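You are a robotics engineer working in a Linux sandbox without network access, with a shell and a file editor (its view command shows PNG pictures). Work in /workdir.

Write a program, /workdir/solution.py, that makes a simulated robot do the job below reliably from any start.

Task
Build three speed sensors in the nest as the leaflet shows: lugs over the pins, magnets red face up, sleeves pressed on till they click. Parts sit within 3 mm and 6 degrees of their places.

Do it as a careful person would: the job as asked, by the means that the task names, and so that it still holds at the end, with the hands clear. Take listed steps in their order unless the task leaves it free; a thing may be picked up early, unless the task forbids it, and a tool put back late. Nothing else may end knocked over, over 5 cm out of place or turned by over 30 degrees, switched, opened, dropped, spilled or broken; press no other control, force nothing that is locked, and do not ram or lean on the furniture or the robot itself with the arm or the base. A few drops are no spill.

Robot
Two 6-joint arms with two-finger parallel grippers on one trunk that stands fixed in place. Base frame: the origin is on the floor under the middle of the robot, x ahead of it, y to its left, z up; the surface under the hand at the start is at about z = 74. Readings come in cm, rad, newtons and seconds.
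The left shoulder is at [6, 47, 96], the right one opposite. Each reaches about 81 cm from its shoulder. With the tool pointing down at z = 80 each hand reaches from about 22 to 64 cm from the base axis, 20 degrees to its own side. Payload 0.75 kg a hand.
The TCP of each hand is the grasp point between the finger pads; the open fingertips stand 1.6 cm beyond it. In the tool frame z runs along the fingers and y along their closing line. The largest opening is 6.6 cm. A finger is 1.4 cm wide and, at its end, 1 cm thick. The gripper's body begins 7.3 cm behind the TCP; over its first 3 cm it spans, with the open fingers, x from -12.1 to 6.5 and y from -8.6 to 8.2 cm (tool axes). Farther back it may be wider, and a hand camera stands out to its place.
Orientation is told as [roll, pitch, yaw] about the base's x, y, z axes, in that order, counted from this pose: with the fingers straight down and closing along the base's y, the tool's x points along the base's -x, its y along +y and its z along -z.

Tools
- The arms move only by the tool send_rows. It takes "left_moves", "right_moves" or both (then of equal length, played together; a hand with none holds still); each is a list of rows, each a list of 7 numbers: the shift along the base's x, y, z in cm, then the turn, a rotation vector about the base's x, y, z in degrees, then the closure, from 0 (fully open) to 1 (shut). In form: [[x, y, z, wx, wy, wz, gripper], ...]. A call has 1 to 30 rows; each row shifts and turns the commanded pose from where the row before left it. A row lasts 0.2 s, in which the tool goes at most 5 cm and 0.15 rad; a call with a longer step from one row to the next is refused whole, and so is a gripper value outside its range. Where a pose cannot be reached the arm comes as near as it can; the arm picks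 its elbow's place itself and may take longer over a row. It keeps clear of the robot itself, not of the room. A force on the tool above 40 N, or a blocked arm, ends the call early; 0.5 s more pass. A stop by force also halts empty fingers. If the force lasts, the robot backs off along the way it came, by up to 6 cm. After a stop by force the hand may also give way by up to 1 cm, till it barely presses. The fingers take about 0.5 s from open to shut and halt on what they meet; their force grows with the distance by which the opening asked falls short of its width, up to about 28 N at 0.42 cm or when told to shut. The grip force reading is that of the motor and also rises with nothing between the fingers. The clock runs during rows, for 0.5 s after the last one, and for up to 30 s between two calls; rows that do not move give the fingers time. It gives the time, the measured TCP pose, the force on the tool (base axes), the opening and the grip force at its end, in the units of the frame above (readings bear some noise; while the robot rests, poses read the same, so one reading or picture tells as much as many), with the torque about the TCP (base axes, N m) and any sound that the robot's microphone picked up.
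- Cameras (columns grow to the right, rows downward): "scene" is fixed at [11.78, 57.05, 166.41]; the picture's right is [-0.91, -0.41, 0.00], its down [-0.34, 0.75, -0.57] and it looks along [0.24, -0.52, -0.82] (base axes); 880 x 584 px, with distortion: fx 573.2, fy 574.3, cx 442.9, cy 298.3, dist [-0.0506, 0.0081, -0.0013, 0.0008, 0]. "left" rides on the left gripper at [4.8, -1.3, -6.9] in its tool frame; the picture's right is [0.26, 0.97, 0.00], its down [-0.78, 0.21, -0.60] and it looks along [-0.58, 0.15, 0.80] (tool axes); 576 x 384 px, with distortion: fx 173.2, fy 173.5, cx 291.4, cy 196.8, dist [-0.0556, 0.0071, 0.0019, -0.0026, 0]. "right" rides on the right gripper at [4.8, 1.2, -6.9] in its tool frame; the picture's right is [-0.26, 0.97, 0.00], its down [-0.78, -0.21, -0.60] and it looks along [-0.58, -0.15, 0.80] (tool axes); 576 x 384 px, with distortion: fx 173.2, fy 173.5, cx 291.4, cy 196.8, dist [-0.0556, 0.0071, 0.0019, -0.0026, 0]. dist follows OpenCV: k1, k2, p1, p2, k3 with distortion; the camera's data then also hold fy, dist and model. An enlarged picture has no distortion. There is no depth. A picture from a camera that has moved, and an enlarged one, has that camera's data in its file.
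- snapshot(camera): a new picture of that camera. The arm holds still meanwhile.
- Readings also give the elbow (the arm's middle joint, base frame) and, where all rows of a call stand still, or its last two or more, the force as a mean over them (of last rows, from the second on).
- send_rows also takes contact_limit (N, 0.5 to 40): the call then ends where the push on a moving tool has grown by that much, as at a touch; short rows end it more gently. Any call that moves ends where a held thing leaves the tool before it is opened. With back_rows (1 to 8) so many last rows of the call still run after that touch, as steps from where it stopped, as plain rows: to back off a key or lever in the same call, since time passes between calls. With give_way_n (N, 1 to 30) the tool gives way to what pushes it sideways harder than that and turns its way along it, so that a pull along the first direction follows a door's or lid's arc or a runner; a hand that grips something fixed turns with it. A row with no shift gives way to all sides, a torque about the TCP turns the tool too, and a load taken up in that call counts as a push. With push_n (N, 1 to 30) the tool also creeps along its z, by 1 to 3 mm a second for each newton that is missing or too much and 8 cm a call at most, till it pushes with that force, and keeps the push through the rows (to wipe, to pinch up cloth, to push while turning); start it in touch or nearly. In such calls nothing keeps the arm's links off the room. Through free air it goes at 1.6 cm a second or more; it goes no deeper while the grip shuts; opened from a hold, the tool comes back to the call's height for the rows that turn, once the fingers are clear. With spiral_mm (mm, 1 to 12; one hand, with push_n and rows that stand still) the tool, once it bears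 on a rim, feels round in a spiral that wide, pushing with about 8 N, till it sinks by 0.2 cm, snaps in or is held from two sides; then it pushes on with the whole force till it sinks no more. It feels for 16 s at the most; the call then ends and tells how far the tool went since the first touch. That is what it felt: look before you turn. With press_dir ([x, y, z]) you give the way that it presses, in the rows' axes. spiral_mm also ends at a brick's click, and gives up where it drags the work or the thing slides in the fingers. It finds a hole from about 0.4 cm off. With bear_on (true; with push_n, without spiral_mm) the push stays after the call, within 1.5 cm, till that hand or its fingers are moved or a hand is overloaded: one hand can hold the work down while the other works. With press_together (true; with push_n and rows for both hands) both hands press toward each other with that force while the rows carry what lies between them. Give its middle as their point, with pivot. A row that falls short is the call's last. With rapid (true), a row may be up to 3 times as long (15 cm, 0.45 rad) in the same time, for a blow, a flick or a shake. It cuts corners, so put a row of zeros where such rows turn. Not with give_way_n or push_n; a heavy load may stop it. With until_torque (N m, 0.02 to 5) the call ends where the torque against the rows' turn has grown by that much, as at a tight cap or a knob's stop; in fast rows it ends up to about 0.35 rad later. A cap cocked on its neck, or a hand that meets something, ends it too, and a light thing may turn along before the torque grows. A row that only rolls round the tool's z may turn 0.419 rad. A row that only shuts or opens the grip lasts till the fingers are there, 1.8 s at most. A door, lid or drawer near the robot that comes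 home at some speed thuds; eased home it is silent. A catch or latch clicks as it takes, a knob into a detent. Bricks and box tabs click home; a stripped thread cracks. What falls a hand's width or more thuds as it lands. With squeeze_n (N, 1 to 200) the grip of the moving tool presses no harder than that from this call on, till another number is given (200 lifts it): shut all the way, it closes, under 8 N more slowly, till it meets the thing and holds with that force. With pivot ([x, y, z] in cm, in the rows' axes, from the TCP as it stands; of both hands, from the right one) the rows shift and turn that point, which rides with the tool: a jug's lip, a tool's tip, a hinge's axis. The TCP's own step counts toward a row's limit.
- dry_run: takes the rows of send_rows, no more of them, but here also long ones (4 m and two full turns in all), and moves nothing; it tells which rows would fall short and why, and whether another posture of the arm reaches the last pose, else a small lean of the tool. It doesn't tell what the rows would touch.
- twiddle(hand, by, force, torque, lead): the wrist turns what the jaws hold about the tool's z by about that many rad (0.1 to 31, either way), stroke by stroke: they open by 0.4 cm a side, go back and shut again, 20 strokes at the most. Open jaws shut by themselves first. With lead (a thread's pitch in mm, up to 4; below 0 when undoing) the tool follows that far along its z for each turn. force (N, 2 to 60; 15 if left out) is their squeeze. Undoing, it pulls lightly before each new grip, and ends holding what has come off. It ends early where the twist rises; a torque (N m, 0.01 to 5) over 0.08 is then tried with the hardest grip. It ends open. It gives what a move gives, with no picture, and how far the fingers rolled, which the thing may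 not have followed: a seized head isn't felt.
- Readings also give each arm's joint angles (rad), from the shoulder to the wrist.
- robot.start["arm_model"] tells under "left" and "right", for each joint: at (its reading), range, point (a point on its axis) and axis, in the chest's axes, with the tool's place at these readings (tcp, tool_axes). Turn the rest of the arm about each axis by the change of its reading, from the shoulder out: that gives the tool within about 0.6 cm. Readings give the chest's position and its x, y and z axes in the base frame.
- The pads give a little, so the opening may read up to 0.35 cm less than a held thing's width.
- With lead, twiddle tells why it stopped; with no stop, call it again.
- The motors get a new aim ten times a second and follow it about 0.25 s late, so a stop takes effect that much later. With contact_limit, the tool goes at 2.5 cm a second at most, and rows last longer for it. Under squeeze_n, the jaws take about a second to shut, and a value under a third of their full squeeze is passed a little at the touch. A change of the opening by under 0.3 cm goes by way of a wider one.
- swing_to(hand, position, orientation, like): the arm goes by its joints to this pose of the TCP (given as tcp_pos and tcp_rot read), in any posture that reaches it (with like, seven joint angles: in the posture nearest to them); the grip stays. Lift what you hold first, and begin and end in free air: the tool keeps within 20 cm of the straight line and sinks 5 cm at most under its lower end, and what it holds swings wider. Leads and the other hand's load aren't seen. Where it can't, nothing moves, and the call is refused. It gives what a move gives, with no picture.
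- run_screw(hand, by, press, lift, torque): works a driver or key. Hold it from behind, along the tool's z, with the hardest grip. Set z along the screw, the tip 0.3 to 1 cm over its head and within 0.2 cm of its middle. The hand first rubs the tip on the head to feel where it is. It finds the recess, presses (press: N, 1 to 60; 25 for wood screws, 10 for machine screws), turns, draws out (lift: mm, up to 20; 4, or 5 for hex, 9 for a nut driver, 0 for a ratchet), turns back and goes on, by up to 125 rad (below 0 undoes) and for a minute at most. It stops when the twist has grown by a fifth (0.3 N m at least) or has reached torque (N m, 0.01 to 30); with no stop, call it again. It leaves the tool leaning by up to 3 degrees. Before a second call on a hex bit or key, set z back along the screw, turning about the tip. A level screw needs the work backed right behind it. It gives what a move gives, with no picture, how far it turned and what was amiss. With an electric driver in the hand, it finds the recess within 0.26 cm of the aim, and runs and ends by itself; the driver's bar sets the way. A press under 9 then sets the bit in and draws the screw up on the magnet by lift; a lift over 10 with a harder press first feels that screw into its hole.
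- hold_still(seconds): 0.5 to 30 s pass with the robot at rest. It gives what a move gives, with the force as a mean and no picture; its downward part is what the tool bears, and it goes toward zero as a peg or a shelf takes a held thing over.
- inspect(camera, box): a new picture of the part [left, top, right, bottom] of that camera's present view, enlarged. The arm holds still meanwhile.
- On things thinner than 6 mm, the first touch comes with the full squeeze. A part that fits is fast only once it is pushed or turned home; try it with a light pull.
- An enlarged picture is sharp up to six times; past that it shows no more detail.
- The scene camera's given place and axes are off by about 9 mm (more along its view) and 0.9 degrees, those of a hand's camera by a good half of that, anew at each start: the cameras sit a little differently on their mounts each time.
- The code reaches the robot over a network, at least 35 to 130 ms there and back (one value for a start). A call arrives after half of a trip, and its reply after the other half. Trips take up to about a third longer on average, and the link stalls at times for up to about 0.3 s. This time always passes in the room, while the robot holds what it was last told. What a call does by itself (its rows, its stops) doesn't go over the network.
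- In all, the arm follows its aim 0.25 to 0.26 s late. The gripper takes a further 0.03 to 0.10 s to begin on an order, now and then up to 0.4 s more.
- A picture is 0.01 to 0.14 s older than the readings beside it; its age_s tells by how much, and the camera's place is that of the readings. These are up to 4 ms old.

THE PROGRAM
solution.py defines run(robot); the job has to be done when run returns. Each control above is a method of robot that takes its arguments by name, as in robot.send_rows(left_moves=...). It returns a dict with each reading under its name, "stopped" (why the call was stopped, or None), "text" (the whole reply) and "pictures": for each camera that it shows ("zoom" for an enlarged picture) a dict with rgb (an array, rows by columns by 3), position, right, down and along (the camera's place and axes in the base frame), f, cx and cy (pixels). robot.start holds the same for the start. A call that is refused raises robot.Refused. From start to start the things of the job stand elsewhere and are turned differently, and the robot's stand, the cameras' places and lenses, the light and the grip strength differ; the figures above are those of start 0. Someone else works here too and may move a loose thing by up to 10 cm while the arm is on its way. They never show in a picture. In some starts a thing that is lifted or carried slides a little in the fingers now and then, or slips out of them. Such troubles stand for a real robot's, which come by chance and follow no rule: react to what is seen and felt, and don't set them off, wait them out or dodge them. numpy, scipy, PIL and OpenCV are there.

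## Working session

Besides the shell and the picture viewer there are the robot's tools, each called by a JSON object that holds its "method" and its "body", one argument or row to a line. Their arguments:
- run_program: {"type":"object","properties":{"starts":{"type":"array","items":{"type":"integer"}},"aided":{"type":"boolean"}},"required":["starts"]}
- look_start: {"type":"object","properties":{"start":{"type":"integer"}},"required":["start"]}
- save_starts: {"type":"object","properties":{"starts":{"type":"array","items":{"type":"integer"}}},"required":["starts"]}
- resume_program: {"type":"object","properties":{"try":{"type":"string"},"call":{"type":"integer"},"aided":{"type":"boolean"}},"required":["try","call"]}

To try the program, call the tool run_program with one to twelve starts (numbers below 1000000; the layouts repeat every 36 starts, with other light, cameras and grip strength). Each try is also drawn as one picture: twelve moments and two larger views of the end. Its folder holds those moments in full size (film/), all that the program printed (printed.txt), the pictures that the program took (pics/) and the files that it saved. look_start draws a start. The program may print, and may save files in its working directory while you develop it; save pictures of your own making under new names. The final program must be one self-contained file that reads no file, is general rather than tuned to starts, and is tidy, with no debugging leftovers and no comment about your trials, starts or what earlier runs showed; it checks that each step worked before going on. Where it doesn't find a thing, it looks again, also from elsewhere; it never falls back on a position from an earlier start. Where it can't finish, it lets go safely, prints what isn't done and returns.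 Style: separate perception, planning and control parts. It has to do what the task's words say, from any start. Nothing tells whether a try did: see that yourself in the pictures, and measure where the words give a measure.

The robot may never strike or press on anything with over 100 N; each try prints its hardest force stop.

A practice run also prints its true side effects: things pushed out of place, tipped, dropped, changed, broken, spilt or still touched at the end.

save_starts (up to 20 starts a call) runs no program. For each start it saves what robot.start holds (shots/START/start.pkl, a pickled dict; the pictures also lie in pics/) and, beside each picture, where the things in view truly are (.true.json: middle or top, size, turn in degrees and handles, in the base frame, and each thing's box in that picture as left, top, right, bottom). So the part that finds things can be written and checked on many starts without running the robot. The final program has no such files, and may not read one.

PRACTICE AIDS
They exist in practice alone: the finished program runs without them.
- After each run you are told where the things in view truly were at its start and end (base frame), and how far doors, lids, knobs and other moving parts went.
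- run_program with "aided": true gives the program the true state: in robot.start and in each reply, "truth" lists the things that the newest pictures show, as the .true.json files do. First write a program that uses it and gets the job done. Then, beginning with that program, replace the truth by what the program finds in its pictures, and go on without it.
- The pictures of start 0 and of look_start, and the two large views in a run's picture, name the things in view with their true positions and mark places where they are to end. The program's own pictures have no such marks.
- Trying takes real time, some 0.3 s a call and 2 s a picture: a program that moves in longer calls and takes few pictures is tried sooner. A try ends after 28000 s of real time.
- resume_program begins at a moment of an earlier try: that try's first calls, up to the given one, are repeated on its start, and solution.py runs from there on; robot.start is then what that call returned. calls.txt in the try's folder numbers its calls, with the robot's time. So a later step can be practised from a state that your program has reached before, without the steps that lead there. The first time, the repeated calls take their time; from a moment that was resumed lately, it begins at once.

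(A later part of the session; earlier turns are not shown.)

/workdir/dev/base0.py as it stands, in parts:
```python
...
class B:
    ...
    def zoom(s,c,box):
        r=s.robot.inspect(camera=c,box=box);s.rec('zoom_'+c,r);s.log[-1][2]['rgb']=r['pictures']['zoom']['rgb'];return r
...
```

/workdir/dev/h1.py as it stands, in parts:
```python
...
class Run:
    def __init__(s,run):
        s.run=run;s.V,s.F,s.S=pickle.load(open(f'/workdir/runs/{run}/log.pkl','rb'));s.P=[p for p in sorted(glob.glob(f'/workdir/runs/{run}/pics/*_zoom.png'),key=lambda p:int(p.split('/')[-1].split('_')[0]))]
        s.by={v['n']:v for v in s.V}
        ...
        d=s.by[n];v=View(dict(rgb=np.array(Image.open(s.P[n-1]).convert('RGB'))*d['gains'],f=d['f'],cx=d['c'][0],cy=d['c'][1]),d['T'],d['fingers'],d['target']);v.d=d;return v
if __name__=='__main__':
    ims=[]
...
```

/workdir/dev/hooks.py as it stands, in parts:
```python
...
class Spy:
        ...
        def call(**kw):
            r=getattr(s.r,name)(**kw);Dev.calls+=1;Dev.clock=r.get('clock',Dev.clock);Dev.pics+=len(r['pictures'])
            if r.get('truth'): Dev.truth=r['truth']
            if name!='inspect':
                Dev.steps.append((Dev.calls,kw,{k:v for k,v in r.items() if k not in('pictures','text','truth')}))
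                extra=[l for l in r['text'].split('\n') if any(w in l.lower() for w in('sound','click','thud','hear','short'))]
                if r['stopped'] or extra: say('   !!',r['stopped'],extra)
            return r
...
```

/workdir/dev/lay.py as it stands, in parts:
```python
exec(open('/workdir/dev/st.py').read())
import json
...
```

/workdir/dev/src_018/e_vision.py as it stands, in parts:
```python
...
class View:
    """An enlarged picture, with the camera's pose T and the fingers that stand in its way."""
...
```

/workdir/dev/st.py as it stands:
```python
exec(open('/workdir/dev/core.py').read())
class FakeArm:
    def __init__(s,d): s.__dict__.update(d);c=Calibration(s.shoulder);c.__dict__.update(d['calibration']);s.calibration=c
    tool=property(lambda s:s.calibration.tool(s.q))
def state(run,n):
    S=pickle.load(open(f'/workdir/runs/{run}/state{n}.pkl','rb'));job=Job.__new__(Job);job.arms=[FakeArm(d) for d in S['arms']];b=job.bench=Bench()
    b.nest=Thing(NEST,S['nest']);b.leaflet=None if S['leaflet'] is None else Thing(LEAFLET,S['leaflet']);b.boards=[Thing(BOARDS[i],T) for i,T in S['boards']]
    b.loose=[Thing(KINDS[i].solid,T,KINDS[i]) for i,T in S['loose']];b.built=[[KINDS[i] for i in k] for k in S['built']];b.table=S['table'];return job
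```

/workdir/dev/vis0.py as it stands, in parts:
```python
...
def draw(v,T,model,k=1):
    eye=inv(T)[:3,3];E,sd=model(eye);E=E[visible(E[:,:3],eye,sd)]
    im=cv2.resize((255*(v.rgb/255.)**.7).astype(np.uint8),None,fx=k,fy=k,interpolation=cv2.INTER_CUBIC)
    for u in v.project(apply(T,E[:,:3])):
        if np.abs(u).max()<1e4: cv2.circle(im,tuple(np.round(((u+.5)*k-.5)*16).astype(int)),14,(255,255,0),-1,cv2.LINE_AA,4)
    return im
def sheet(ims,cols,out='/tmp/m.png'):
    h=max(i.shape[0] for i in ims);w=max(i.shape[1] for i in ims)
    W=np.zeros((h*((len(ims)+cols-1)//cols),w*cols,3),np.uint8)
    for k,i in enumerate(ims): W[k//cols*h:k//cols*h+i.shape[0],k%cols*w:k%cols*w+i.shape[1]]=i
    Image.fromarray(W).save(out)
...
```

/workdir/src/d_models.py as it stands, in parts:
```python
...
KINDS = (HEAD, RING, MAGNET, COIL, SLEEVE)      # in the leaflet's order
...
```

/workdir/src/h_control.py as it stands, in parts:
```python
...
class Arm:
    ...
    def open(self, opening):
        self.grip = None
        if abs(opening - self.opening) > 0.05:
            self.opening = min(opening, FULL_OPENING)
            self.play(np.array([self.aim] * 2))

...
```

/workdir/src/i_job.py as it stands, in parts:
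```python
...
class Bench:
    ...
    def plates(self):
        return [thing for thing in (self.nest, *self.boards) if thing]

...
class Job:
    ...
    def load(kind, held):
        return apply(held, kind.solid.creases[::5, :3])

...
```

```bash
cd /workdir; grep -n "MOVE\|>>" runs/026_start2/log.txt | cut -c1-140 | sed 's/  */ /g' | head -24; n=$(grep "no room" runs/026_start2/log.txt | head -1 | sed 's/^\[\([0-9]*\).*/\1/'); ./lg 026_start2 $((n-6)) $((n+40)) "STATE" 230
```

```text
65:[321 980s] MOVE ring [56.52 0.46 74.47] tilt 0.0 yaw 0 to 1 stops 170
69:[325 1001s] >> Setback: there is no room for the fingers
71:[325 1001s] MOVE head [34.56 7.17 77.24] tilt 0.0 yaw -80 to 0 stops 1
87:[362 1054s] MOVE head [55.13 9.49 77.3 ] tilt 0.0 yaw -92 to 2 stops 1
107:[403 1117s] MOVE ring [56.55 0.54 74.46] tilt 0.0 yaw 0 to 1 stops 170
120:[434 1164s] MOVE head [31.16 29.41 77.2 ] tilt 0.0 yaw 57 to 1 stops 1
138:[483 1230s] MOVE ring [ 32.38 -12.08 74.38] tilt 0.0 yaw -0 to 0 stops 2
156:[520 1282s] MOVE ring [ 58.11 -15.01 74.49] tilt 0.0 yaw 0 to 1 stops 2
173:[555 1326s] MOVE ring [33.91 -6.49 74.46] tilt 0.5 yaw -45 to 2 stops 2
190:[595 1382s] MOVE magnet [34.21 19.53 74.49] tilt 0.0 yaw -0 to 2 stops 1
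211:[638 1437s] MOVE magnet [66.18 26.34 74.5 ] tilt 0.0 yaw -0 to 1 stops 1
229:[681 1494s] MOVE magnet [44.69 22.94 75.23] tilt 0.0 yaw -0 to 0 stops 1
239:[707 1531s] >> Setback: the fingers do not get to the magnet
241:[708 1533s] MOVE magnet [44.64 23.04 75.29] tilt 0.0 yaw -0 to 0 stops 1
251:[734 1564s] >> Setback: the fingers do not get to the magnet
253:[735 1567s] MOVE magnet [44.66 23.03 75.3 ] tilt 0.0 yaw -1 to 0 stops 1
263:[760 1597s] >> Setback: the fingers do not get to the magnet
265:[761 1599s] MOVE magnet [44.69 23.1 75.23] tilt 0.0 yaw -1 to 0 stops 1
275:[786 1630s] >> Setback: the fingers do not get to the magnet
277:[787 1632s] MOVE magnet [44.66 23.04 75.29] tilt 0.0 yaw -1 to 0 stops 1
287:[812 1663s] >> Setback: the fingers do not get to the magnet
289:[813 1665s] MOVE magnet [44.68 23.04 75.28] tilt 0.0 yaw -1 to 0 stops 1
299:[839 1696s] >> Setback: the fingers do not get to the magnet
301:[840 1698s] MOVE magnet [44.67 23.04 75.3 ] tilt 0.0 yaw -2 to 0 stops 1
319 #55 identify sleeve e0.34 c1.00 n383 [30.7 5.46 76.76] tilt 89.5 yaw -0
321 #56 identify sleeve e0.23 c1.00 n563 [30.46 6.45 74.91] tilt 90.5 yaw -180
321 MOVE ring [56.52 0.46 74.47] tilt 0.0 yaw 0 to 1 stops 170
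321 grasp right cost 14.4 d 2.71 lean 45 az 75 q [0.62 1.17 0.83 0.82 0.66 -1.23]
325 #57 confirm ring e0.83 c1.00 n194 moved [0.03 0.08 -0.01] [0.2 -0.25 0.]
325 grasp right cost inf d 2.71 lean -0 az -0 q [0.76 1.93 0.2 3.14 2.13 2.38]
325 >> Setback: there is no room for the fingers
325 MOVE head [34.56 7.17 77.24] tilt 0.0 yaw -80 to 0 stops 1
325 grasp right cost 0.5 d 1.88 lean 15 az 55 q [1.09 0.93 1.02 -0.04 0.93 0.16]
327 #58 confirm head e0.88 c0.86 n224 moved [-0.03 0.01 -0.03] [0.02 -0.08 -0.14]
327 grasp right cost 0.5 d 1.88 lean 15 az 54 q [1.09 0.93 1.02 -0.05 0.93 0.16]
331 #59 confirm head e0.87 c0.89 n448 moved [0.01 -0. -0.01] [-0.01 -0.04 0.01]
338 lined: left 0.01 rt [1. -0.4] turn [0.1 0.2 -0.4] Fz 4.9 [0.2 -1.7] [-0.5 -0.4] [-0.1 -0.3] [-0.3 -0.4] [-0.3 -0.2] [0.1 -0.1]
339 closed 1.72 22.0
341 #60 held head e0.77 c0.93 n158 moved [0.13 0.04 0.01] [1.41 1.07 0.11]
341 stop ('[46.32 -10.55 76.5] tilt 0.0 yaw -0', True)
343 #61 find_station nest e0.86 c1.00 n151 moved [0.03 0.01 0.02] [0.02 -0.18 0.01]
344 #62 held head e0.84 c0.91 n158 moved [0.01 -0.02 0.04] [-0.23 -0.05 -0.25]
349 lined: left 0.01 rt [0.2 -0.4] turn [-0.2 0.2 0.1] Fz 3.6 [0.1 0.8] [-0.2 0.3] [-0.1 1.2] [-1.1 -1.2]
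356 lowered: left 0.11 rt [0.3 1.2] turn [0.1 0.1 -0.] Fz 8.1 [0.2 -0.4] [0.6 -0.3] z76.24 z75.88 z75.54 z75.23 z74.99
362 #63 fit_station head e0.87 c0.96 n230 moved [0.05 0.02 -0.03] [-0.01 -0.05 -0.18]
362 gauge 0 -0.03
362 MOVE head [55.13 9.49 77.3] tilt 0.0 yaw -92 to 2 stops 1
362 grasp left cost 1.0 d 1.88 lean 22 az -77 q [-0.58 0.99 0.94 -0.33 0.96 0.93]
365 #64 confirm head e0.88 c0.96 n207 moved [-0.01 -0.03 -0.] [0.08 -0.1 0.05]
365 #65 recheck nest e0.97 c1.00 n35 moved [0.06 -0.06 0.] [0.01 -0.03 0.06]
365 grasp left cost 1.0 d 1.88 lean 22 az -77 q [-0.58 0.99 0.94 -0.33 0.95 0.93]
```

```bash
cd /workdir && ./lg 026_start2 681 707 "STATE" 260; grep -n "boards\|^.*nest \[" runs/026_start2/log.txt | head -4 | cut -c1-220; cat dev/sh.py 2>/dev/null | head -30; ls dev
```

```text
681 #119 fit_station head e0.81 c0.53 n167 moved [-0.01 0.13 0.] [-0.03 0.01 -0.14]
681 #120 top magnet e0.72 c0.89 n144 moved [-0.01 -0.01 -0.03] [0.05 0.39 -0.]
681 gauge 1 -0.03
681 MOVE magnet [44.69 22.94 75.23] tilt 0.0 yaw -0 to 0 stops 1
681 grasp left cost 2.8 d 1.7 lean 38 az 45 q [-0.84 0.72 1.69 0.83 0.97 -2.19]
683 #121 confirm magnet e0.81 c0.97 n170 moved [-0.04 0.12 0.02] [-0.82 0.16 -0.01]
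683 #122 recheck other e0.30 c1.00 n33 moved [-0.36 0.16 -0.] [0. 0.01 -0.05]
683 grasp left cost 2.8 d 1.7 lean 38 az 45 q [-0.84 0.71 1.69 0.83 0.97 -2.19]
687 #123 confirm magnet e0.68 c0.95 n333 moved [-0.01 -0.02 0.05] [-1.26 0.57 -0.38]
692 lined: left 1.41 rt [1. 0.7] turn [0.5 -0.7 1.] Fz 19.8 [1. -0.3] [0.3 0.3] [0.7 0.5] [0.8 0.7]
697 lined: left 1.34 rt [0.5 -0.2] turn [0.5 -1. 0.9] Fz 24.1 [-1. 1.9] [-0.6 -0.8] [-0.1 -0.5] [0.2 -0.3]
702 lined: left 1.39 rt [0.5 0.7] turn [0.4 -1.3 1.4] Fz 22.3 [-0.5 2.] [-0.4 0.7] [0. 0.8] [0.2 0.6]
707 lined: left 1.38 rt [0.7 0.4] turn [0.3 -0.9 1.] Fz 23.0 [-0.7 0.8] [-0.6 0.2] [-0.1 0.3] [0.3 0.3]
707 >> Setback: the fingers do not get to the magnet
3:[62 176s] nest [46.34 -3.05 76.5 ] tilt 0.0 yaw -0 [array([-14.,  -5.,   5.,  31., -13.,  30.]), array([-17.,  -7.,   2.,  44.,  10., -35.])]
5:[106 259s] boards ['[ 44.45 -30.54  74.  ] tilt 0.0 yaw -0', '[44.74 26.18 74.  ] tilt 0.0 yaw -1']
a1.py
a2.py
a3.py
a4.py
a5.py
base0.py
c1.py
cal2.pkl
cal3_12.pkl
cal3_16.pkl
cal3_5.pkl
calib.pkl
core.py
d1.py
d2.py
dims.pkl
e_data.py
ed.py
exp_base.py
f0.py
f1.py
finger.pkl
h1.py
h2.py
h3.py
h4.py
h5.py
hooks.py
ins.py
j1.py
j10.py
j11.py
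j12.py
j13.py
j2.py
j3.py
j4.py
j5.py
j6.py
j7.py
j8.py
j9.py
k1.py
k10.py
k11.py
k12.py
k13.py
k2.py
k3.py
k4.py
k5.py
k6.py
k7.py
k8.py
k9.py
kin.py
lay.py
lint.py
mock.py
n1.py
n2.py
n3.py
n4.py
n5.py
n6.py
nestD.pkl
p1.py
p2.py
p3.py
plot.py
q1.py
q2.py
q3.py
q4.py
q5.py
r1.py
s1.py
s2.py
solution_018.py
src_018
st.py
t1.py
t2.py
util.py
v1.py
v2.py
vis0.py
x1.py
x2.py
x3.py
x4.py
x4a.py
x5.py
x5a.py
x6.py
x6a.py
x7.py
x7a.py
```

```bash
cd /workdir && cat dev/v1.py | head -30; echo ---; cat dev/v2.py | head -30; ls runs/026_start2 | head -30; ls runs/026_start2/pics | tail -3; ls runs/026_start2/film
```

```text
from d1 import *
V=calibrated(18,lambda t:t in('survey','leaflet'))
sheet([V[i].image.clip(0,255).astype(np.uint8) for i in (4,6,7,9,14,19)],3)
---
from d1 import *
ims=[]
for s,c,z in((4,(44.5,19.5),74.8),(4,(44.5,19.5),76.5),(4,(44.5,-35.5),75.2),(7,(44.5,24.5),74.8),(7,(44.5,24.5),76.5),(18,(44.5,-30.5),75.2)):
    V=calibrated(s,lambda t:t in('survey',))
    S=[Sheet(v,pose(None,[*c,z]),(11,11),.04*1) for v in sorted(V,key=lambda v:-v.sees(v.local(np.array([[c[0]+a,c[1]+b,z] for a in(-8,-4,0,4,8) for b in(-8,-4,0,4,8)]))).sum())[:1]]
    im=(S[0].rgb*S[0].valid[...,None]).clip(0,255).astype(np.uint8).copy()
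    for k in range(-10,11):
        u=int(275+k*25);cv2.line(im,(u,0),(u,8 if k%5 else 16),(255,0,0));cv2.line(im,(0,u),(8 if k%5 else 16,u),(255,0,0))
    ims.append(im)
sheet(ims,3)
calls.txt
film
film.png
log.pkl
log.txt
pics
printed.txt
solution.py
state321.pkl
state325.pkl
state362.pkl
state403.pkl
state434.pkl
state483.pkl
state520.pkl
state555.pkl
state595.pkl
state638.pkl
state681.pkl
state708.pkl
state735.pkl
state761.pkl
state787.pkl
state813.pkl
state840.pkl
state866.pkl
927_zoom.png
930_zoom.json
930_zoom.png
00_0s.png
01_47s.png
02_116s.png
03_176s.png
04_256s.png
05_407s.png
06_590s.png
07_935s.png
08_1102s.png
09_1287s.png
10_1584s.png
11_1768s.png
```

```bash
cd /workdir && cat src/f_perception.py
```

```text
# ======================================================================================
# PERCEPTION: the robot's own errors, the fixtures and the parts
# ======================================================================================

@dataclass(eq=False)
class Thing:
    """Something that stands on the bench; parts have a kind."""
    solid: Solid
    T: np.ndarray
    kind: Kind = None

    @property
    def middle(self):
        return apply(self.T, self.solid.middle)


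def white_balance(rgb):
    """Gains that give the table, the background of this picture, its usual blue."""
    logs = np.log(np.asarray(rgb, float)[::4, ::4].reshape(-1, 3) + 8)
    logs = logs[logs.max(1) > np.percentile(logs.max(1), 70) - 0.5]
    blueness = logs[:, 2] - logs[:, 0]
    table = logs[(blueness >= np.percentile(blueness, 50)) & (blueness <= np.percentile(blueness, 85))]
    cast = np.median(table - table[:, 1:2], 0) - [-0.22, 0, 0.16]
    return np.exp(-np.clip(cast, -0.15, 0.15)).astype(np.float32)


def fit_mount(picture, opening, mount):
    """The camera's true place on the hand, from a picture of the fingers; None if in doubt."""
    poses = [shifted(inv(mount), dz * UP) for dz in np.arange(-1.2, 1.3, 0.3)]
    view, fingers = View(picture, np.eye(4)), fingers_solid(opening)
    fits = [hunt([view], fingers, [T], 1.2, 0.1, 1, (1.0, 0.012)) for T in poses]
    best = max(fits, key=lambda fit: fit.edges)
    best = refine([view], fingers, best.T, (6, 4, 3, 2), (1.0, 0.012))
    return inv(best.T) if best.edges > 0.8 else None


def fit_nest(view, guess, radius):
    """The nest in one picture, near a guess; None if in doubt."""
    turns, lifts = grid(np.arange(-9, 10, 3) * DEG, (-1.5, 0, 1.5)) if radius > 3 else (np.zeros(1), np.zeros(1))
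    poses = pose(spin(2, turns) @ guess[:3, :3], guess[:3, 3] + lifts[:, None] * UP)
    fit = hunt([view], NEST, poses, radius, 0.4, 3, (2, 0.1))
    return fit.T if fit.edges > 0.62 and fit.count > 170 else None


def fit_calibrations(sightings):
    """The calibrations and the level nest that best explain the sightings.

    sightings: for each side, a list of (joint readings, the nest in the tool's frame).
    """
    sides = [side for side in sightings if sightings[side]]
    data = [[np.array(column) for column in zip(*sightings[side])] for side in sides]
    first = forward(SHOULDERS[sides[0]], data[0][0][0]) @ data[0][1][0]

    def unpack(x):
        nest = pose(spin(2, 0.05 * x[2]), [*(first[:2, 3] + 5 * x[:2]), NEST_TOP])
        return nest, [Calibration(SHOULDERS[side], values)
                      for side, values in zip(sides, x[3:].reshape(len(sides), -1))]

    def misfits(x):
        nest, calibrations = unpack(x)
        gaps = [difference(c.tool(q) @ seen, nest) for c, (q, seen) in zip(calibrations, data)]
        return np.r_[(np.vstack(gaps) / [0.07, 0.07, 0.07, 0.003, 0.003, 0.002]).ravel(), x]

    x = least_squares(misfits, np.zeros(3 + len(sides) * len(Calibration.USUAL)), max_nfev=5).x
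    nest, calibrations = unpack(least_squares(misfits, x, loss="soft_l1", f_scale=2, max_nfev=5).x)
    return nest, dict(zip(sides, calibrations))


def fit_leaflet(views):
    """The leaflet, by its pale sheet and the blue table round its foot; None if in doubt."""
    x, y, turn = grid(np.arange(50, 82, 1.0), np.arange(-24, 25, 1.5), np.arange(-24, 25, 3) * DEG)
    poses = pose(spin(2, turn), np.c_[x, y, np.full(len(x), TABLE)]).astype(np.float32)
    score = np.zeros(len(poses))
    for view in views:
        small = cv2.resize(view.image, None, fx=0.25, fy=0.25, interpolation=cv2.INTER_AREA)
        shares = colour_shares(small, view.bright)
        paper = (shares["pale"] - shares["blue"]).astype(np.float32)
        for name, sign in (("pale", 1), ("blue", -1)):
            local = view.local(apply(poses, LEAFLET.marks[name][::2]))
            u = view.pixels(local)
            shown = (u > 0).all(-1) & (u < view.size).all(-1) & (local[..., 2] > 1)
            score += sign * (sample(paper, (u - 1.5) / 4) * shown).sum(1)
    fit = refine(views, LEAFLET, poses[score.argmax()].astype(float), (24, 16, 10, 6, 4, 3),
                 (2, 2, 0.3, 0.005, 0.02, 0.08), 0.3)
    return levelled(fit.T, TABLE) if fit.colour > 0.7 and fit.count > 30 else None


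class Mosaic:
    """Pictures of the table, laid side by side on one grid."""
    CELL, CORNER, SHAPE, SPAN = 0.4, np.array([-12.0, -96.0]), (290, 480), 60

    def __init__(self, views):
        self.views, self.tiles = views, []
        for view in views:
            middle = np.round((view.target[:2] - self.CORNER) / self.CELL).astype(int)
            middle = np.clip(middle, self.SPAN, np.array(self.SHAPE) - self.SPAN - 1)
            plane = pose(None, [*self.place(middle)[:2], TABLE + 0.6])
            window = tuple(slice(m - self.SPAN, m + self.SPAN + 1) for m in middle)
            self.tiles.append((Sheet(view, plane, [(self.SPAN - 0.5) * self.CELL] * 2, self.CELL), window))

    @classmethod
    def cells(cls, places):
        return tuple(np.round((places[..., :2] - cls.CORNER) / cls.CELL).astype(int).T)

    @classmethod
    def place(cls, cell):
        xy = cls.CORNER + cls.CELL * np.asarray(cell)
        return np.concatenate([xy, np.full(xy.shape[:-1] + (1,), TABLE)], -1)

    @classmethod
    def places(cls):
        return cls.place(np.stack(np.indices(cls.SHAPE), -1))

    def merged(self, layer):
        """The greatest value, cell by cell, that `layer` gives for any sheet."""
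        total = np.zeros(self.SHAPE, np.float32)
        for sheet, window in self.tiles:
            total[window] = np.maximum(total[window], layer(sheet) * sheet.valid)
        return total

    def mean(self, layer, size):
        return cv2.blur(layer, (round(size / self.CELL) | 1,) * 2)

    def outside(self, sheet, things, whole=True, margin=0.8):
        """1 where a sheet shows none of the things or, if not `whole`, none of their edges."""
        covered = np.zeros(sheet.valid.shape, np.uint8)
        for thing in things:
            points = apply(thing.T, thing.solid.creases[:, :3])
            if thing.kind is None:
                points = np.vstack([points - np.minimum(drop, points[:, 2:] - TABLE) * UP for drop in (0, 1, 2, 30)])
            cells = np.round(sheet.cells(points) + sheet.middle).astype(np.int32)
            if whole:
                cv2.fillConvexPoly(covered, cv2.convexHull(cells[:, ::-1].copy()), 1)
            else:
                covered[tuple(cells[((cells >= 0) & (cells < len(covered))).all(1)].T)] = 1
        return 1 - cv2.dilate(covered, disc(round(margin / self.CELL))).astype(np.float32)

    def table(self):
        """1 on the table top."""
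        bare = (self.merged(lambda sheet: sheet.colours["blue"]) > 0.6).astype(np.uint8)
        count, labels, stats, middles = cv2.connectedComponentsWithStats(cv2.erode(bare, disc(1)))
        pieces = [k for k in range(1, count) if stats[k, 4] > 300 and abs(self.place(middles[k][::-1])[1]) < 52]
        top = np.zeros(self.SHAPE, np.uint8)
        if pieces:
            cv2.fillConvexPoly(top, cv2.convexHull(cv2.findNonZero(np.isin(labels, pieces).astype(np.uint8))), 1)
        return top

    def boards(self, known):
        """The kit boards: pale plates that are none of the known things."""
        pale = self.merged(lambda sheet: sheet.colours["pale"] * self.outside(sheet, known)) * self.table()
        plates, found, spent = self.mean(pale, 15), {}, []
        while len(found) < len(BOARDS) and len(spent) < 4:
            share, place = self.peak(plates, spent, 14)
            if share < 0.4:
                break
            spent.append(place)
            views = sorted(self.views, key=lambda view: norm(view.target - place))[:3]
            poses = pose(spin(2, np.arange(-28, 29, 4) * DEG), place)
            fits = {solid: hunt(views, solid, poses, 4, 0.4, 2, (2, 2, 0.2, 0.01, 0.01, 0.1), slack=0.15)
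                    for solid in BOARDS if solid not in found}
            solid = max(fits, key=lambda s: fits[s].merit)
            if fits[solid].merit > 0.4:
                found[solid] = Thing(solid, levelled(fits[solid].T, TABLE))
        return list(found.values())

    def unseen(self):
        return 1 - self.merged(lambda sheet: 1)

    def hints(self, plates, solids, region):
        """How strongly each cell of a region hints at an unknown part, given the plates on which
        parts may lie and the other known things."""
        total = np.zeros(self.SHAPE, np.float32)
        for sheet, window in self.tiles:
            colours = sheet.colours
            odd = self.outside(sheet, plates, False, 1.2) * (2 * np.abs(sheet.field) + colours["dark"]) \
                + self.outside(sheet, plates) * (1 - colours["blue"]) \
                + 3 * (colours["red"] + colours["green"] + colours["copper"])
            odd = (odd * self.outside(sheet, solids) * sheet.valid * region[window]).astype(np.float32)
            total[window] = np.maximum(total[window], self.mean(odd, 2.4) - self.mean(odd, 12))
        return total

    def peak(self, layer, spent, radius):
        """The highest value of a layer and its place, leaving out the surroundings of spent places."""
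        layer = layer.copy()
        for place in spent:
            cell = np.round((place[:2] - self.CORNER) / self.CELL).astype(int)
            cv2.circle(layer, (int(cell[1]), int(cell[0])), round(radius / self.CELL), 0, -1)
        cell = np.unravel_index(layer.argmax(), self.SHAPE)
        return layer[cell], self.place(cell)


def attitudes(kind, upright):
    """Axes that a part may have: standing, or tilted and lying in every direction."""
    turns = np.arange(0, 360, 15) * DEG
    if upright:
        R = spin(2, turns[:1] if kind.round else turns)
        return R if kind.reversible or not kind.round else np.vstack([R, R @ spin(0, np.pi)])
    if not kind.round:
        turn, tilt, roll = grid(turns, np.array([25, 50, 75, 100]) * DEG, turns[::2])
    else:
        turn, tilt, roll = grid(turns, np.array([25, 55, 90]) * DEG, [0.0])
    return spin(2, turn) @ spin(1, tilt) @ spin(2, roll)


def identify(views, place, floors, kinds):
    """The part that close pictures show near a place, standing on one of the floors; or None."""
    sheets = [Sheet(view, pose(None, [*place[:2], floors[0] + 0.8]), (2.5, 2.5), 0.15) for view in views]
    area = {name: min(sheet.colours[name].sum() for sheet in sheets[:2]) * 0.15 ** 2 for name in sheets[0].colours}
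    hinted = {RING: area["green"] > 0.3, MAGNET: area["red"] + area["dark"] > 0.3, COIL: area["copper"] > 0.02 or area["pale"] > 0.5,
              HEAD: area["dark"] > 2, SLEEVE: True}
    best = (Fit(None), None)
    for upright in (True, False):
        for kind in (kind for kind in kinds if hinted[kind]):
            poses = [kind.solid.resting(R, place, floor) for R in attitudes(kind, upright)
                     for floor in (floors if upright else floors[:1])]
            fit = hunt(views, kind.solid, poses, 2.4, 0.18, 4 if upright else 8)
            best = max(best, (fit, kind), key=lambda pair: pair[0].merit)
        if best[0].merit > 0.55:
            break
    return best


def flipped(kind, T):
    return T @ pose(spin(0, np.pi), 2 * kind.solid.middle[2] * UP)


def righted(kind, T):
    """A part's pose with its axis exactly vertical if it is nearly so, and pointing up if it may."""
    if kind.reversible and T[2, 2] < 0:
        T = flipped(kind, T)
    tilt = between(T[:3, 2], UP * np.sign(T[2, 2]))
    return turned(T, tilt, apply(T, kind.solid.middle)) if norm(tilt) < 4 * DEG else T


def track(views, thing, radius, spread):
    """The fit of a thing close to where it is thought to be."""
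    if thing.solid.radius < 6:
        return hunt(views, thing.solid, [thing.T], radius, 0.1, 1, spread)
    wide = radius * views[0].scale(views[0].target)
    return refine(views, thing.solid, thing.T, [max(wide * share, 2) for share in (1, 0.6, 0.35, 0.2, 0.1, 0)], spread)


def fit_held(view, kind, tool, held):
    """The fit of a part between the fingers; it may have slid, or turned about the line of the grip."""
    T, grip, axes = tool @ held, apply(tool, FINGERTIP), view.T[:3, :3]
    fit = hunt([view], kind.solid, [T], 0.3, 0.07, 1, (0.3, 0.05), axes)
    if fit.merit < 0.58:
        poses = [shifted(turned(T, tool[:3, 1] * a * DEG, grip), tool[:3, 2] * d)
                 for a in (0, -10, 10, -22, 22, -38, 38, -60, 60, -85, 85) for d in (-0.3, 0, 0.4)]
        moved = hunt([view], kind.solid, poses, 0.7, 0.09, 8, (0.4, 0.15), axes)
        fit = moved if moved.merit > fit.merit + 0.05 else fit
    if kind.round:
        fit.T = pose(rot(between(T[:3, 2], fit.T[:3, 2])) @ T[:3, :3], fit.T[:3, 3])
    return fit


def fit_station(view, station, stack):
    """The fit of the head in a station, behind the parts that have been put on it."""
    solid = functools.reduce(lambda both, kind: both.behind(kind.solid, kind.seat), stack[1:], HEAD.solid)
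    return track([view], Thing(solid, station), 0.8, (0.5, 0.5, 0.15, 0.004, 0.004, 0.05))


def fit_top(view, head, stack):
    """The fit of the top part of a stack, at any height on the head's axis, or else cocked on it."""
    *below, top = stack

    def hidden(height):
        return functools.reduce(lambda both, kind: both.behind(kind.solid, kind.seat - height), below, top.solid)

    fits = [refine([view], hidden(z), head @ pose(None, z * UP), (5, 3, 2), (0.03, 0.03, 0.2, 0.03, 0.03, 0.01))
            for z in np.arange(top.seat, top.mouth + 0.3, 0.25)]
    best = max(fits, key=lambda fit: fit.merit)
    if best.merit < 0.55:
        height = top.mouth - 0.35
        poses = [head @ pose(rot(tilt * DEG * direction(way)), height * UP)
                 for tilt in (10, 20, 32) for way in np.arange(0, 360, 30) * DEG]
        cocked = hunt([view], hidden(height), poses, 0.7, 0.1, 6, (0.4, 0.15), view.T[:3, :3])
        best = cocked if cocked.merit > best.merit + 0.1 else best
    return best
```

```bash
cd /workdir && cat dev/h1.py; cat > dev/pv.py <<'EOF'
"""pv.py run call... : pictures taken at these calls, with the believed plates drawn in"""
exec(open('/workdir/dev/st.py').read())
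import os
def pics(run):
    V,F,S=pickle.load(open(f'/workdir/runs/{run}/log.pkl','rb'));P=sorted(glob.glob(f'/workdir/runs/{run}/pics/*zoom.png'),key=lambda f:int(os.path.basename(f).split('_')[0]))
    return V,F,S,P
def view_of(run,d):
    f=[p for p in glob.glob(f'/workdir/runs/{run}/pics/*zoom.png')];f.sort(key=lambda f:int(os.path.basename(f).split('_')[0]))
    rgb=np.array(Image.open(f[d['n']-1]).convert('RGB'))*d['gains']
    return View(dict(rgb=rgb,f=d['f'],cx=d['c'][0],cy=d['c'][1]),d['T'],d['fingers'],d['target'])
if __name__=='__main__':
    run=sys.argv[1];V,F,S,P=pics(run);ims=[]
    for c in map(int,sys.argv[2:]):
        d=min(V,key=lambda d:abs(d['call']-c));v=view_of(run,d);im=None
        ns=[n for n in sorted(int(f[5:-4]) for f in os.listdir(f'/workdir/runs/{run}') if f.startswith('state'))];b=state(run,max([n for n in ns if n<=c] or ns[:1])).bench
        for t in b.plates(): im=draw(v,t.solid,t.T,im=im,col=(0,255,255))
        for f in F:
            if d['n']==f['views'][-1] and f['solid'] in [k.name for k in KINDS]: im=draw(v,[k for k in KINDS if k.name==f['solid']][0].solid,f['T'],im=im)
        cv2.putText(im,f"{d['call']} {d['by']}",(3,14),0,.45,(255,0,255),1);ims.append(im)
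    sheet(ims,min(len(ims),2 if len(ims)<5 else 3))
EOF
python3 dev/pv.py 026_start2 683 687
```

```text
exec(open('/workdir/dev/core.py').read())
KN={k.name:k for k in KINDS}
class Run:
    def __init__(s,run):
        s.run=run;s.V,s.F,s.S=pickle.load(open(f'/workdir/runs/{run}/log.pkl','rb'));s.P=[p for p in sorted(glob.glob(f'/workdir/runs/{run}/pics/*_zoom.png'),key=lambda p:int(p.split('/')[-1].split('_')[0]))]
        s.by={v['n']:v for v in s.V}
    def view(s,n):
        d=s.by[n];v=View(dict(rgb=np.array(Image.open(s.P[n-1]).convert('RGB'))*d['gains'],f=d['f'],cx=d['c'][0],cy=d['c'][1]),d['T'],d['fingers'],d['target']);v.d=d;return v
if __name__=='__main__':
    ims=[]
    for run in sys.argv[2:]:
        R=Run(run);seen=None
        for i,f in enumerate(R.F):
            if f['tag']=='held' and f['solid']==sys.argv[1] and (seen is None or f['call']>seen+12):
                seen=f['call'];v=R.view(f['views'][0]);ims.append(draw(v,KN[f['solid']].solid,f['T'],1,300,f"{run[9:]} #{i} e{f['edges']:.2f} {(difference(f['T'],f['T0'])[3:]/DEG).round()}"))
    sheet(ims[:15],5)
```

View /tmp/m.png

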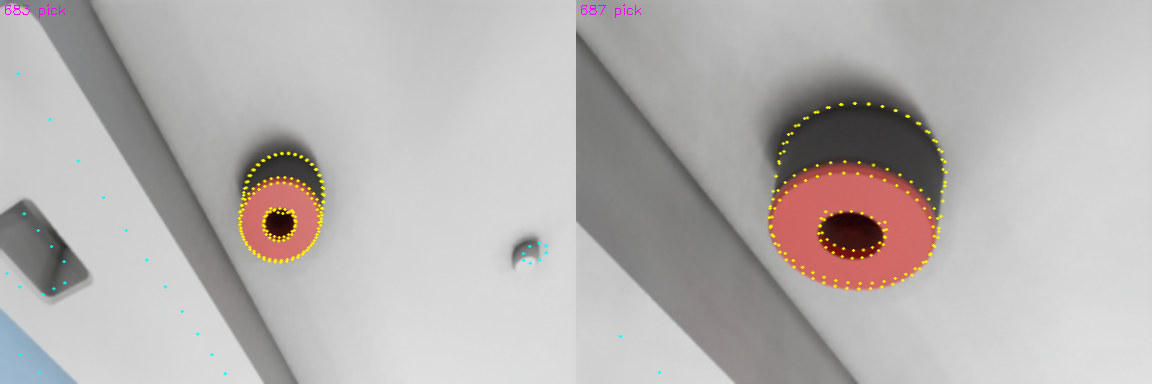

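```bash
cd /workdir && cat src/e_vision.py | sed -n 95,240p
```

```text
    def colours(self, solid, T):
        """For each colour of the solid, how well its marks in sight match."""
        found = {}
        for name, marks in solid.marks.items():
            local = self.local(apply(T, marks[solid.shows(marks, apply(inv(T), self.eye))]))
            local = local[self.sees(local)]
            if len(local):
                found[name] = colour_shares(sample(self.image, self.pixels(local)[None])[0], self.bright)[name]
        return found


def behind_hulls(points, hulls):
    """Whether the way from the origin to each point crosses a convex hull (rows n, d: n.x <= d)."""
    hidden = np.zeros(points.shape[:-1], bool)
    for hull in hulls:
        rate = points @ hull[:, :3].T + 1e-9
        share = hull[:, 3] / rate
        hidden |= np.where(rate < 0, share, 0).max(-1) < np.where(rate > 0, share, 1).min(-1).clip(None, 1)
    return hidden


@dataclass
class Fit:
    """A pose of a solid, with the shares of its edges and of its colours that the pictures bear out."""
    T: np.ndarray
    edges: float = 0.0
    colour: float = 0.0
    count: int = 0

    @property
    def merit(self):
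        return self.edges * (0.25 + 0.75 * self.colour)


def refine(views, solid, T, reaches, spread=(1.0, 0.2), slack=0.06):
    """Moves a solid till its edges lie on those of the pictures.

    reaches: how far to look for edges, in pixels, round by round; spread: how far (cm, rad) the
    first pose may be off; slack: how far (cm) the pictures may disagree among themselves.
    """
    middle = pose(None, solid.middle)
    first, drifts = T @ middle, np.zeros((len(views), 2))
    slacks = [(slack if len(views) > 1 else 1e-4) * view.scale(first[:3, 3]) for view in views]
    stiffness = 1 / np.r_[np.repeat(spread, 6 // len(spread)), np.repeat(slacks, 2)] ** 2
    for reach in reaches:
        gaps, weights, rows = [np.zeros(0)], [np.zeros(0)], [np.zeros((0, len(stiffness)))]
        for i, view in enumerate(views):
            gap, weight, by_pose, by_drift = view.match(solid, T, drifts[i], reach)
            row = np.zeros((len(gap), len(stiffness)))
            row[:, :6], row[:, 6 + 2 * i:8 + 2 * i] = by_pose, by_drift
            gaps.append(gap), weights.append(weight), rows.append(row)
        gap, weight, J = np.concatenate(gaps), np.concatenate(weights), np.vstack(rows)
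        if len(gap) < 8:
            return Fit(T)
        back, left = np.r_[difference(first, T @ middle), -drifts.ravel()], gap
        for share in (0.6, 0.4, 0.3, 0.3):
            trust = weight / (1 + (left / max(share * reach, 0.7)) ** 2) ** 2
            step = np.linalg.solve(J.T * trust @ J + np.diag(stiffness), J.T @ (trust * gap) + stiffness * back)
            left = gap - J @ step
        T, drifts = nudged(T @ middle, step[:6]) @ inv(middle), drifts + step[6:].reshape(-1, 2)
    seen = [view.colours(solid, T) for view in views]
    groups = [np.concatenate([s[name] for s in seen if name in s]) for name in set().union(*seen)]
    colour = sum(g.sum() for g in groups) / sum(len(g) for g in groups) if groups else 1.0
    return Fit(T, float(np.mean((np.abs(left) < 1) & (weight > 0.15))), float(colour), len(gap))


class Sheet:
    """A picture laid flat on a plane: cell by cell the edges' directions and the colours.

    The cells cover `half` = (hx, hy) cm each way from the origin of `plane`, in its x and y.
    """
    FINE = 3

    def __init__(self, view, plane, half, cell):
        self.view, self.plane, self.cell = view, plane, cell
        self.middle = np.ceil(np.asarray(half) / cell).astype(int)
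        axes = [(np.arange((2 * n + 1) * self.FINE) - (n * self.FINE + 1)) * cell / self.FINE
                for n in self.middle]
        to_camera = (inv(view.T) @ plane).astype(np.float32)
        local = axes[0].astype(np.float32)[:, None, None] * to_camera[:3, 0] \
            + axes[1].astype(np.float32)[None, :, None] * to_camera[:3, 1] + to_camera[:3, 3]
        blur = 0.4 * view.scale(plane[:3, 3]) * cell / self.FINE
        image = cv2.GaussianBlur(view.image, (0, 0), blur) if blur > 0.6 else view.image
        flat = sample(image, view.pixels(local))
        self.points = apply(view.T, local[1::self.FINE, 1::self.FINE])
        valid = view.sees(local[1::self.FINE, 1::self.FINE]).astype(np.uint8)
        self.valid = cv2.erode(valid, np.ones((3, 3), np.uint8)).astype(np.float32)
        gx, gy = cv2.Sobel(flat, -1, 0, 1) / 8, cv2.Sobel(flat, -1, 1, 0) / 8
        xx, xy, yy = ((a * b).sum(-1) for a, b in ((gx, gx), (gx, gy), (gy, gy)))
        floor = ((flat.mean(-1) + 70) / 50) ** 2
        field = self.pooled(np.dstack([yy - xx, -2 * xy]) / (xx + yy + floor)[..., None])
        field = cv2.GaussianBlur(field * self.valid[..., None], (0, 0), 0.7)
        self.field = field[..., 0] + 1j * field[..., 1]
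        self.rgb = self.pooled(flat)
        self.colours = {name: share * self.valid for name, share in colour_shares(self.rgb, view.bright).items()}

    def pooled(self, image):
        return cv2.resize(image, None, fx=1 / self.FINE, fy=1 / self.FINE, interpolation=cv2.INTER_AREA)

    def cells(self, points):
        """Where points fall on the sheet, seen from the camera, in cells from its middle."""
        to_plane = inv(self.plane)
        eye, points = apply(to_plane, self.view.eye), apply(to_plane, points)
        depth = np.maximum((eye[2] - points[:, 2:]) / eye[2], 0.05)
        return (eye[:2] + (points[:, :2] - eye[:2]) / depth) / self.cell

    def slid(self, layer, cells, weights, reach):
        """The weighted sum of a layer over some cells, for every shift of up to `reach` cells."""
        cells = np.round(cells).astype(int)
        inside = (np.abs(cells) <= self.middle - reach).all(1)
        corners = cells[inside] + self.middle - reach
        windows = np.lib.stride_tricks.sliding_window_view(layer, (2 * reach + 1,) * 2)
        return np.tensordot(weights[inside].astype(layer.dtype), windows[corners[:, 0], corners[:, 1]], 1).real

    def support(self, solid, T, reach, every):
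        """How well the sheet bears out the solid at T, for every shift along the plane."""
        eye = apply(inv(T), self.view.eye)
        edges = solid.edges(eye, every)
        cells = self.cells(apply(T, edges[:, :3]))
        run = (self.cells(apply(T, edges[:, :3] + 0.01 * edges[:, 3:])) - cells) @ [1, 1j]
        total = self.slid(self.field, cells, np.exp(-2j * np.angle(run)) / max(len(edges), 20), reach)
        marks = {name: points[solid.shows(points, eye)] for name, points in solid.marks.items()}
        count = sum(len(points) for points in marks.values())
        for name, points in marks.items():
            weights = np.full(len(points), 0.3 / max(count, 1))
            total = total + self.slid(self.colours[name], self.cells(apply(T, points)), weights, reach)
        return total


def hunt(views, solid, poses, radius, cell, keep=4, spread=(1.0, 0.2), axes=np.eye(3), slack=0.06):
    """The best fit of a solid near any of the poses, each slid by up to `radius` along the x and
    y of `axes`; `cell` is the coarseness of that search."""
    centre = np.mean([apply(T, solid.middle) for T in poses], 0)
    reach = int(np.ceil(radius / cell))
    half = radius + 1.4 * solid.radius + 2 * cell
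    sheets = [Sheet(view, pose(axes, centre), (half, half), cell) for view in views]
    found = []
    for T in poses:
        total = sum(sheet.support(solid, T, reach, 2) for sheet in sheets)
        best = np.array(np.unravel_index(total.argmax(), total.shape))
        found.append((total.max(), shifted(T, axes[:, :2] @ (best - reach) * cell)))
    found.sort(key=lambda item: -item[0])
    wide = 2.2 * cell * np.mean([view.scale(centre) for view in views])
    reaches = [max(wide * share, 2.5) for share in (1, 0.7, 0.45, 0.25)] + [2]
    fits = [refine(views, solid, T, reaches, spread, slack) for _, T in found[:keep]]
    return max(fits, key=lambda fit: fit.merit)
```

```bash
cd /workdir && n=$(grep "not in its place" runs/026_start15/log.txt | head -1 | sed 's/^\[\([0-9]*\).*/\1/'); ./lg 026_start15 $((n-62)) $((n+75)) "STATE\|identify" 230
```

```text
579 #87 held magnet e0.76 c0.50 n112 moved [0. -0. -0.01] [0. -0.12 0.]
580 lowered: left 3.09 rt [0.7 1.3] turn [-1.1 -0.3 0.3] Fz 0.7 [-2.7 0.1]
581 #88 held magnet e0.79 c0.53 n112 moved [-0. -0. 0.] [-0.11 0.18 -0.]
582 stop ('[51.49 -8.64 78.81] tilt 0.0 yaw -150', True)
584 #89 fit_station head e0.83 c0.61 n180 moved [0.13 0.1 0.] [-0.06 -0.04 0.25]
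585 #90 held magnet e0.77 c0.54 n112 moved [-0. 0. 0.] [0. 0. 0.]
593 lined: left -0.24 rt [-0. -1.1] turn [-0.4 0.1 0.] Fz -3.3 [1.2 0.6] [0.6 0.1] [-0.4 0.2] [-1.1 0.8] [0.2 -0.7] [0.6 -0.8] [0.2 -1.1]
596 lowered: left 2.51 rt [0.7 1.6] turn [-0.8 -0.5 0.4] Fz -1.2 [-0. -1.1] [0.5 0.5] z81.10
597 bear 3 [51.89 -8.72 81.2] [1.6, -2.1, -3.4]
599 #91 held magnet e0.79 c0.53 n112 moved [0. -0. -0.] [0.02 -0.08 0.]
601 lowered: left 2.23 rt [-0.9 2.3] turn [-0.7 -0.1 0.4] Fz -0.2 z80.78 z80.72
602 bear 3 [51.83 -8.46 80.67] [15.1, -20.3, -4.1]
604 #92 held magnet e0.77 c0.36 n112 moved [0.01 -0. -0.01] [0.08 0.11 -0.]
605 lowered: left 1.83 rt [-3.7 1.3] turn [-0.2 0.4 0.5] Fz -1.6 z80.46
606 bear 3 [51.69 -8.46 80.66] [18.0, -23.7, -1.5]
608 #93 held magnet e0.50 c0.63 n121 moved [1.2 -0.96 -0.8] [4.78 5.9 -0.07]
609 #94 held magnet e0.50 c1.00 n120 moved [0.44 -0.25 -0.32] [5.03 6.87 -0.01]
612 stop ('[51.49 -8.64 78.81] tilt 0.0 yaw -136', True)
614 #95 fit_station head e0.81 c0.74 n181 moved [0.05 0.16 -0.04] [0. -0.04 0.66]
615 #96 held magnet e0.50 c0.96 n120 moved [-0.1 0.04 0.] [-0.91 -0.82 0.]
620 lined: left 0.10 rt [-0.1 0.7] turn [0.3 0.3 0.1] Fz 3.6 [-0.1 0.4] [0. 0.1] [0. -1.] [-1. 0.6]
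629 lowered: left -0.25 rt [-3.2 0.7] turn [0.3 0.6 -0.1] Fz 5.6 [-0.1 0.7] [0.1 -0.5] z81.04 z80.62 z80.25 z79.93 z79.62 z79.19 z78.87
635 #97 fit_station head e0.87 c0.61 n159 moved [-0.03 0.01 0.] [0.03 -0.03 0.67]
635 #98 top magnet e0.55 c0.20 n143 moved [-0. 0.01 -0.04] [-1.81 1.03 0.]
637 #99 fit_station head e0.91 c0.75 n182 moved [-0.01 0.03 -0.01] [0.08 0.11 0.71]
637 #100 top magnet e0.48 c0.29 n149 moved [0.01 0.01 -0.06] [-0.06 1.58 0.]
640 #101 fit_station head e0.84 c0.57 n176 moved [-0.06 0.05 -0.] [-0.11 -0.04 0.67]
640 #102 top magnet e0.42 c0.21 n144 moved [-0. -0.01 -0.04] [0.17 0.56 0.]
640 gauge 1 None
640 >> Sensor 2: the magnet is not in its place.
642 #103 fit_station head e0.90 c0.76 n192 moved [-0.04 0.05 0.03] [-0.1 -0.07 0.69]
642 #104 top ring e0.70 c0.89 n156 moved [0.01 0.03 -0.05] [-0.14 -0.07 -0.]
642 gauge 1 -0.05
650 MOVE magnet [54.8 4.89 74.46] tilt 0.0 yaw 0 to 1 stops 169
650 grasp left cost 6.1 d 1.7 lean 22 az -75 q [-0.64 1.12 0.76 -0.29 0.97 0.8]
653 #106 confirm magnet e0.75 c0.88 n177 moved [-0.03 -0.01 0.05] [-0.08 -0.22 0.06]
653 #107 recheck nest e0.64 c0.67 n72 moved [-0. 0.04 0.] [0.01 -0. -0.09]
653 grasp left cost 6.1 d 1.7 lean 22 az -75 q [-0.64 1.12 0.76 -0.29 0.97 0.8]
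657 #108 confirm magnet e0.75 c0.92 n344 moved [-0. 0.03 0.] [0.33 0.1 -0.03]
665 lined: left 0.09 rt [0. 0.3] turn [-0.1 -0.4 -0.2] Fz 4.3 [2.6 0.9] [0. -0.4] [0.4 -0.2] [0.4 -0.3] [0.2 -1.9] [0.2 0.7] [0.7 0.4]
666 closed 1.59 23.1
668 #109 held magnet e0.86 c1.00 n116 moved [0.03 -0.07 -0.01] [-0.01 0.17 0.]
668 stop ('[39. -6. 74.] tilt 0.0 yaw 15', False)
670 #110 held magnet e0.83 c1.00 n116 moved [-0. 0. 0.] [0.07 -0.07 -0.]
675 lined: left 0.03 rt [-0.4 -0.1] turn [0.3 0.4 -0.] Fz 3.3 [-1.7 -0.4] [0.8 -0.1] [-0.6 -0.1] [-0.3 -0.1]
678 lowered: left 0.41 rt [1.5 -0.9] turn [-0.4 0.2 0.1] Fz 11.0 [-0.4 -0.1] z74.19 z74.11
681 MOVE magnet [39. -6.17 74.41] tilt 0.5 yaw 15 to 0 stops 1
681 grasp right cost 0.0 d 1.7 lean -0 az 56 q [0.89 0.87 1.21 -0. 1.06 -0.07]
684 #111 confirm magnet e0.88 c0.88 n176 moved [-0.14 0.08 0.11] [0.26 -0.22 0.02]
684 grasp right cost 0.1 d 1.7 lean -0 az 60 q [0.9 0.87 1.22 0. 1.05 -0.15]
688 #112 confirm magnet e0.86 c0.86 n352 moved [0.01 -0.01 -0.02] [-0.17 -0.02 0.06]
693 lined: left -0.01 rt [-0.3 0.4] turn [-0.2 0.3 -0.4] Fz 4.7 [0.1 1.] [-0.3 -0.] [-0.8 -0.7] [-0.9 0.5]
694 closed 1.57 24.0
696 #113 held magnet e0.68 c0.97 n148 moved [-0.11 -0.06 -0.01] [-0.51 -0.98 -0.01]
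696 stop ('[51.39 -16.1 78.81] tilt 0.0 yaw -15', True)
698 #114 fit_station head e0.80 c0.93 n197 moved [-0.04 -0.09 0.02] [0.1 -0.01 0.11]
699 #115 held magnet e0.62 c1.00 n149 moved [-0.01 -0. 0.02] [0.21 0.11 0.]
705 lined: left 0.01 rt [-0.1 -0.] turn [0. 0.2 0.1] Fz 4.4 [-1. -0.1] [-1.2 -0.3] [-0. 0.1] [0.4 0.2] [0.4 -0.1]
715 lowered: left 0.09 rt [-0.1 0.1] turn [0.2 -0.1 0.1] Fz 7.6 [-0.1 -0.] [-0.1 -0.] z81.10 z80.71 z80.33 z80.12 z79.73 z79.41 z79.06 z78.79
```

```bash
cd /workdir && ./lg 026_start15 548 580 "STATE\|identify" 230; python3 dev/pv.py 026_start15 574 585 604 608 615 637; ./lg 026_start15 715 800 "STATE" 160 | head -30
```

```text
549 #84 held magnet e0.78 c0.79 n113 moved [-0.12 -0.09 -0.02] [-0.08 0.41 -0.]
549 stop ('[51.49 -8.64 78.81] tilt 0.0 yaw -150', True)
552 #85 fit_station head e0.82 c0.61 n178 moved [0.09 0.08 -0.] [-0.06 -0.05 0.26]
553 #86 held magnet e0.80 c0.49 n113 moved [-0.01 0. -0.] [0.09 0.01 -0.]
558 lined: left 0.99 rt [0.2 0.5] turn [0.3 0.1 0.4] Fz -2.3 [-1.7 0.9] [1.7 0.6] [0.9 0.3] [0.2 0.2]
567 lined: left 0.30 rt [1.2 -1.3] turn [-0.8 -0.4 -0.1] Fz -1.9 [3.1 0.8] [-0.4 0.6] [0.5 -0.] [0.5 -0.1] [1. -1.2] [0. -0.2] [-0.7 1.] [0. -0.7]
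575 lined: left -0.12 rt [-0.4 0.7] turn [-0.6 -0.1 -0.1] Fz -3.3 [-0.1 -0.1] [0.4 0.8] [1.5 -0.5] [0.6 0.1] [1.3 0.5] [-0.7 -0.] [-0.3 -1.1]
576 lowered: left 3.04 rt [0. 0.8] turn [-0.7 -0.2 0.3] Fz -0.8 [-0.4 0.7]
577 bear 3 [51.81 -8.62 81.68] [-6.5, 9.0, -2.6]
579 #87 held magnet e0.76 c0.50 n112 moved [0. -0. -0.01] [0. -0.12 0.]
580 lowered: left 3.09 rt [0.7 1.3] turn [-1.1 -0.3 0.3] Fz 0.7 [-2.7 0.1]
715 lowered: left 0.09 rt [-0.1 0.1] turn [0.2 -0.1 0.1] Fz 7.6 [-0.1 -0.] [-0.1 -0.] z81.10 z80.71 z80.33 z80.12 z79.73 z79.41 z79.06 z78.79
721 #116 fit_station head e0.86 c0.53 n167 moved [0.01 -0.04 -0.02] [0.03 -0.02 -0.35]
721 #117 top magnet e0.77 c0.81 n144 moved [0. -0.01 0.01] [-0.33 -0.5 -0.]
721 gauge 0 0.01
721 MOVE magnet [49.07 -5.58 76.94] tilt 180.0 yaw -0 to 1 stops 169
721 grasp right cost 15.8 d 1.7 lean 60 az -15 q [1.07 1.03 1.19 -1.26 1.08 2.08]
723 #118 confirm magnet e0.91 c0.95 n151 moved [-0.03 0.01 -0.05] [-0.16 0.21 0.01]
723 #119 recheck nest e0.43 c0.75 n178 moved [0.03 0.08 -0.02] [0.07 0.04 0.44]
723 grasp right cost 15.8 d 1.7 lean 60 az -15 q [1.07 1.03 1.19 -1.26 1.08 2.08]
727 #120 confirm magnet e0.80 c0.95 n303 moved [0.02 -0.01 -0.07] [-0.12 0.2 0.]
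733 lined: left 0.06 rt [0.7 0.2] turn [-0.2 -0.5 0.6] Fz 4.0 [-1.1 -0.3] [-0.5 0.] [0.2 0.7] [-0.1 0.2] [0.6 0.3]
734 closed 1.6 24.9
736 #121 held magnet e0.76 c0.91 n113 moved [0.09 0.05 0.03] [-0.13 -0.33 -0.]
736 stop ('[39.2 -18.35 74.85] tilt 90.0 yaw 30', False)
739 #122 held magnet e0.74 c0.77 n113 moved [-0. -0. -0.] [-0. -0. -0.01]
745 lined: left -0.06 rt [-0.5 -0.4] turn [-0.3 0.4 -0.1] Fz 4.2 [-0.9 -1.3] [-0.7 0.6] [-0.9 -0.5] [0.9 -1.] [0.1 -0.2]
747 lowered: left 0.41 rt [0.6 1.1] turn [0.6 -0.2 -0.4] Fz 10.5 [-0.5 -0.4] z74.71
750 MOVE magnet [39. -17.87 74.86] tilt 89.6 yaw 31 to 1 stops 1
750 grasp right cost 4.8 d 1.7 lean -37 az -240 q [1. 0.83 1.47 -0.6 1.24 -0.77]
753 #123 confirm magnet e0.90 c0.96 n149 moved [-0.28 -0.03 -0.06] [-0.75 -0.43 0.05]
753 grasp right cost 4.8 d 1.7 lean -38 az -240 q [1. 0.84 1.47 -0.61 1.25 -0.76]
757 #124 confirm magnet e0.84 c0.82 n291 moved [-0. 0. -0.02] [0.19 0.11 -0.02]
769 lined: left 0.13 rt [0.8 -0.5] turn [-0.5 -0.7 0.7] Fz 20.4 [0.6 -0.6] [0.4 0.1] [-0.3 0.2] [0.3 -0.4] [0. 0.1] [-0.4 0.] [0. -0.2] [0.3 -0.4] [0.5 -0.2] [0
770 closed 1.51 20.9
772 #125 held magnet e0.50 c1.00 n119 moved [0.24 -0.59 -1.16] [-7.44 -4.21 -2.8]
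772 stop None
772 stop ('[39. -18.4 74.85] tilt 90.0 yaw 0', False)
774 #126 held magnet e0.44 c0.93 n121 moved [0.01 -0. -0.08] [0.73 -0. -0.23]
780 lined: left -0.03 rt [-0.1 -0.1] turn [-0.3 0.1 0.1] Fz 4.0 [-0.5 0.2] [-1.6 0.] [0.7 0.2] [0.3 -0.1] [0.6 -0.5]
782 lowered: left 0.05 rt [-1.3 -0.1] turn [-0.2 -0. 0.2] Fz 4.6 [-0.1 -0.1] z76.06
```

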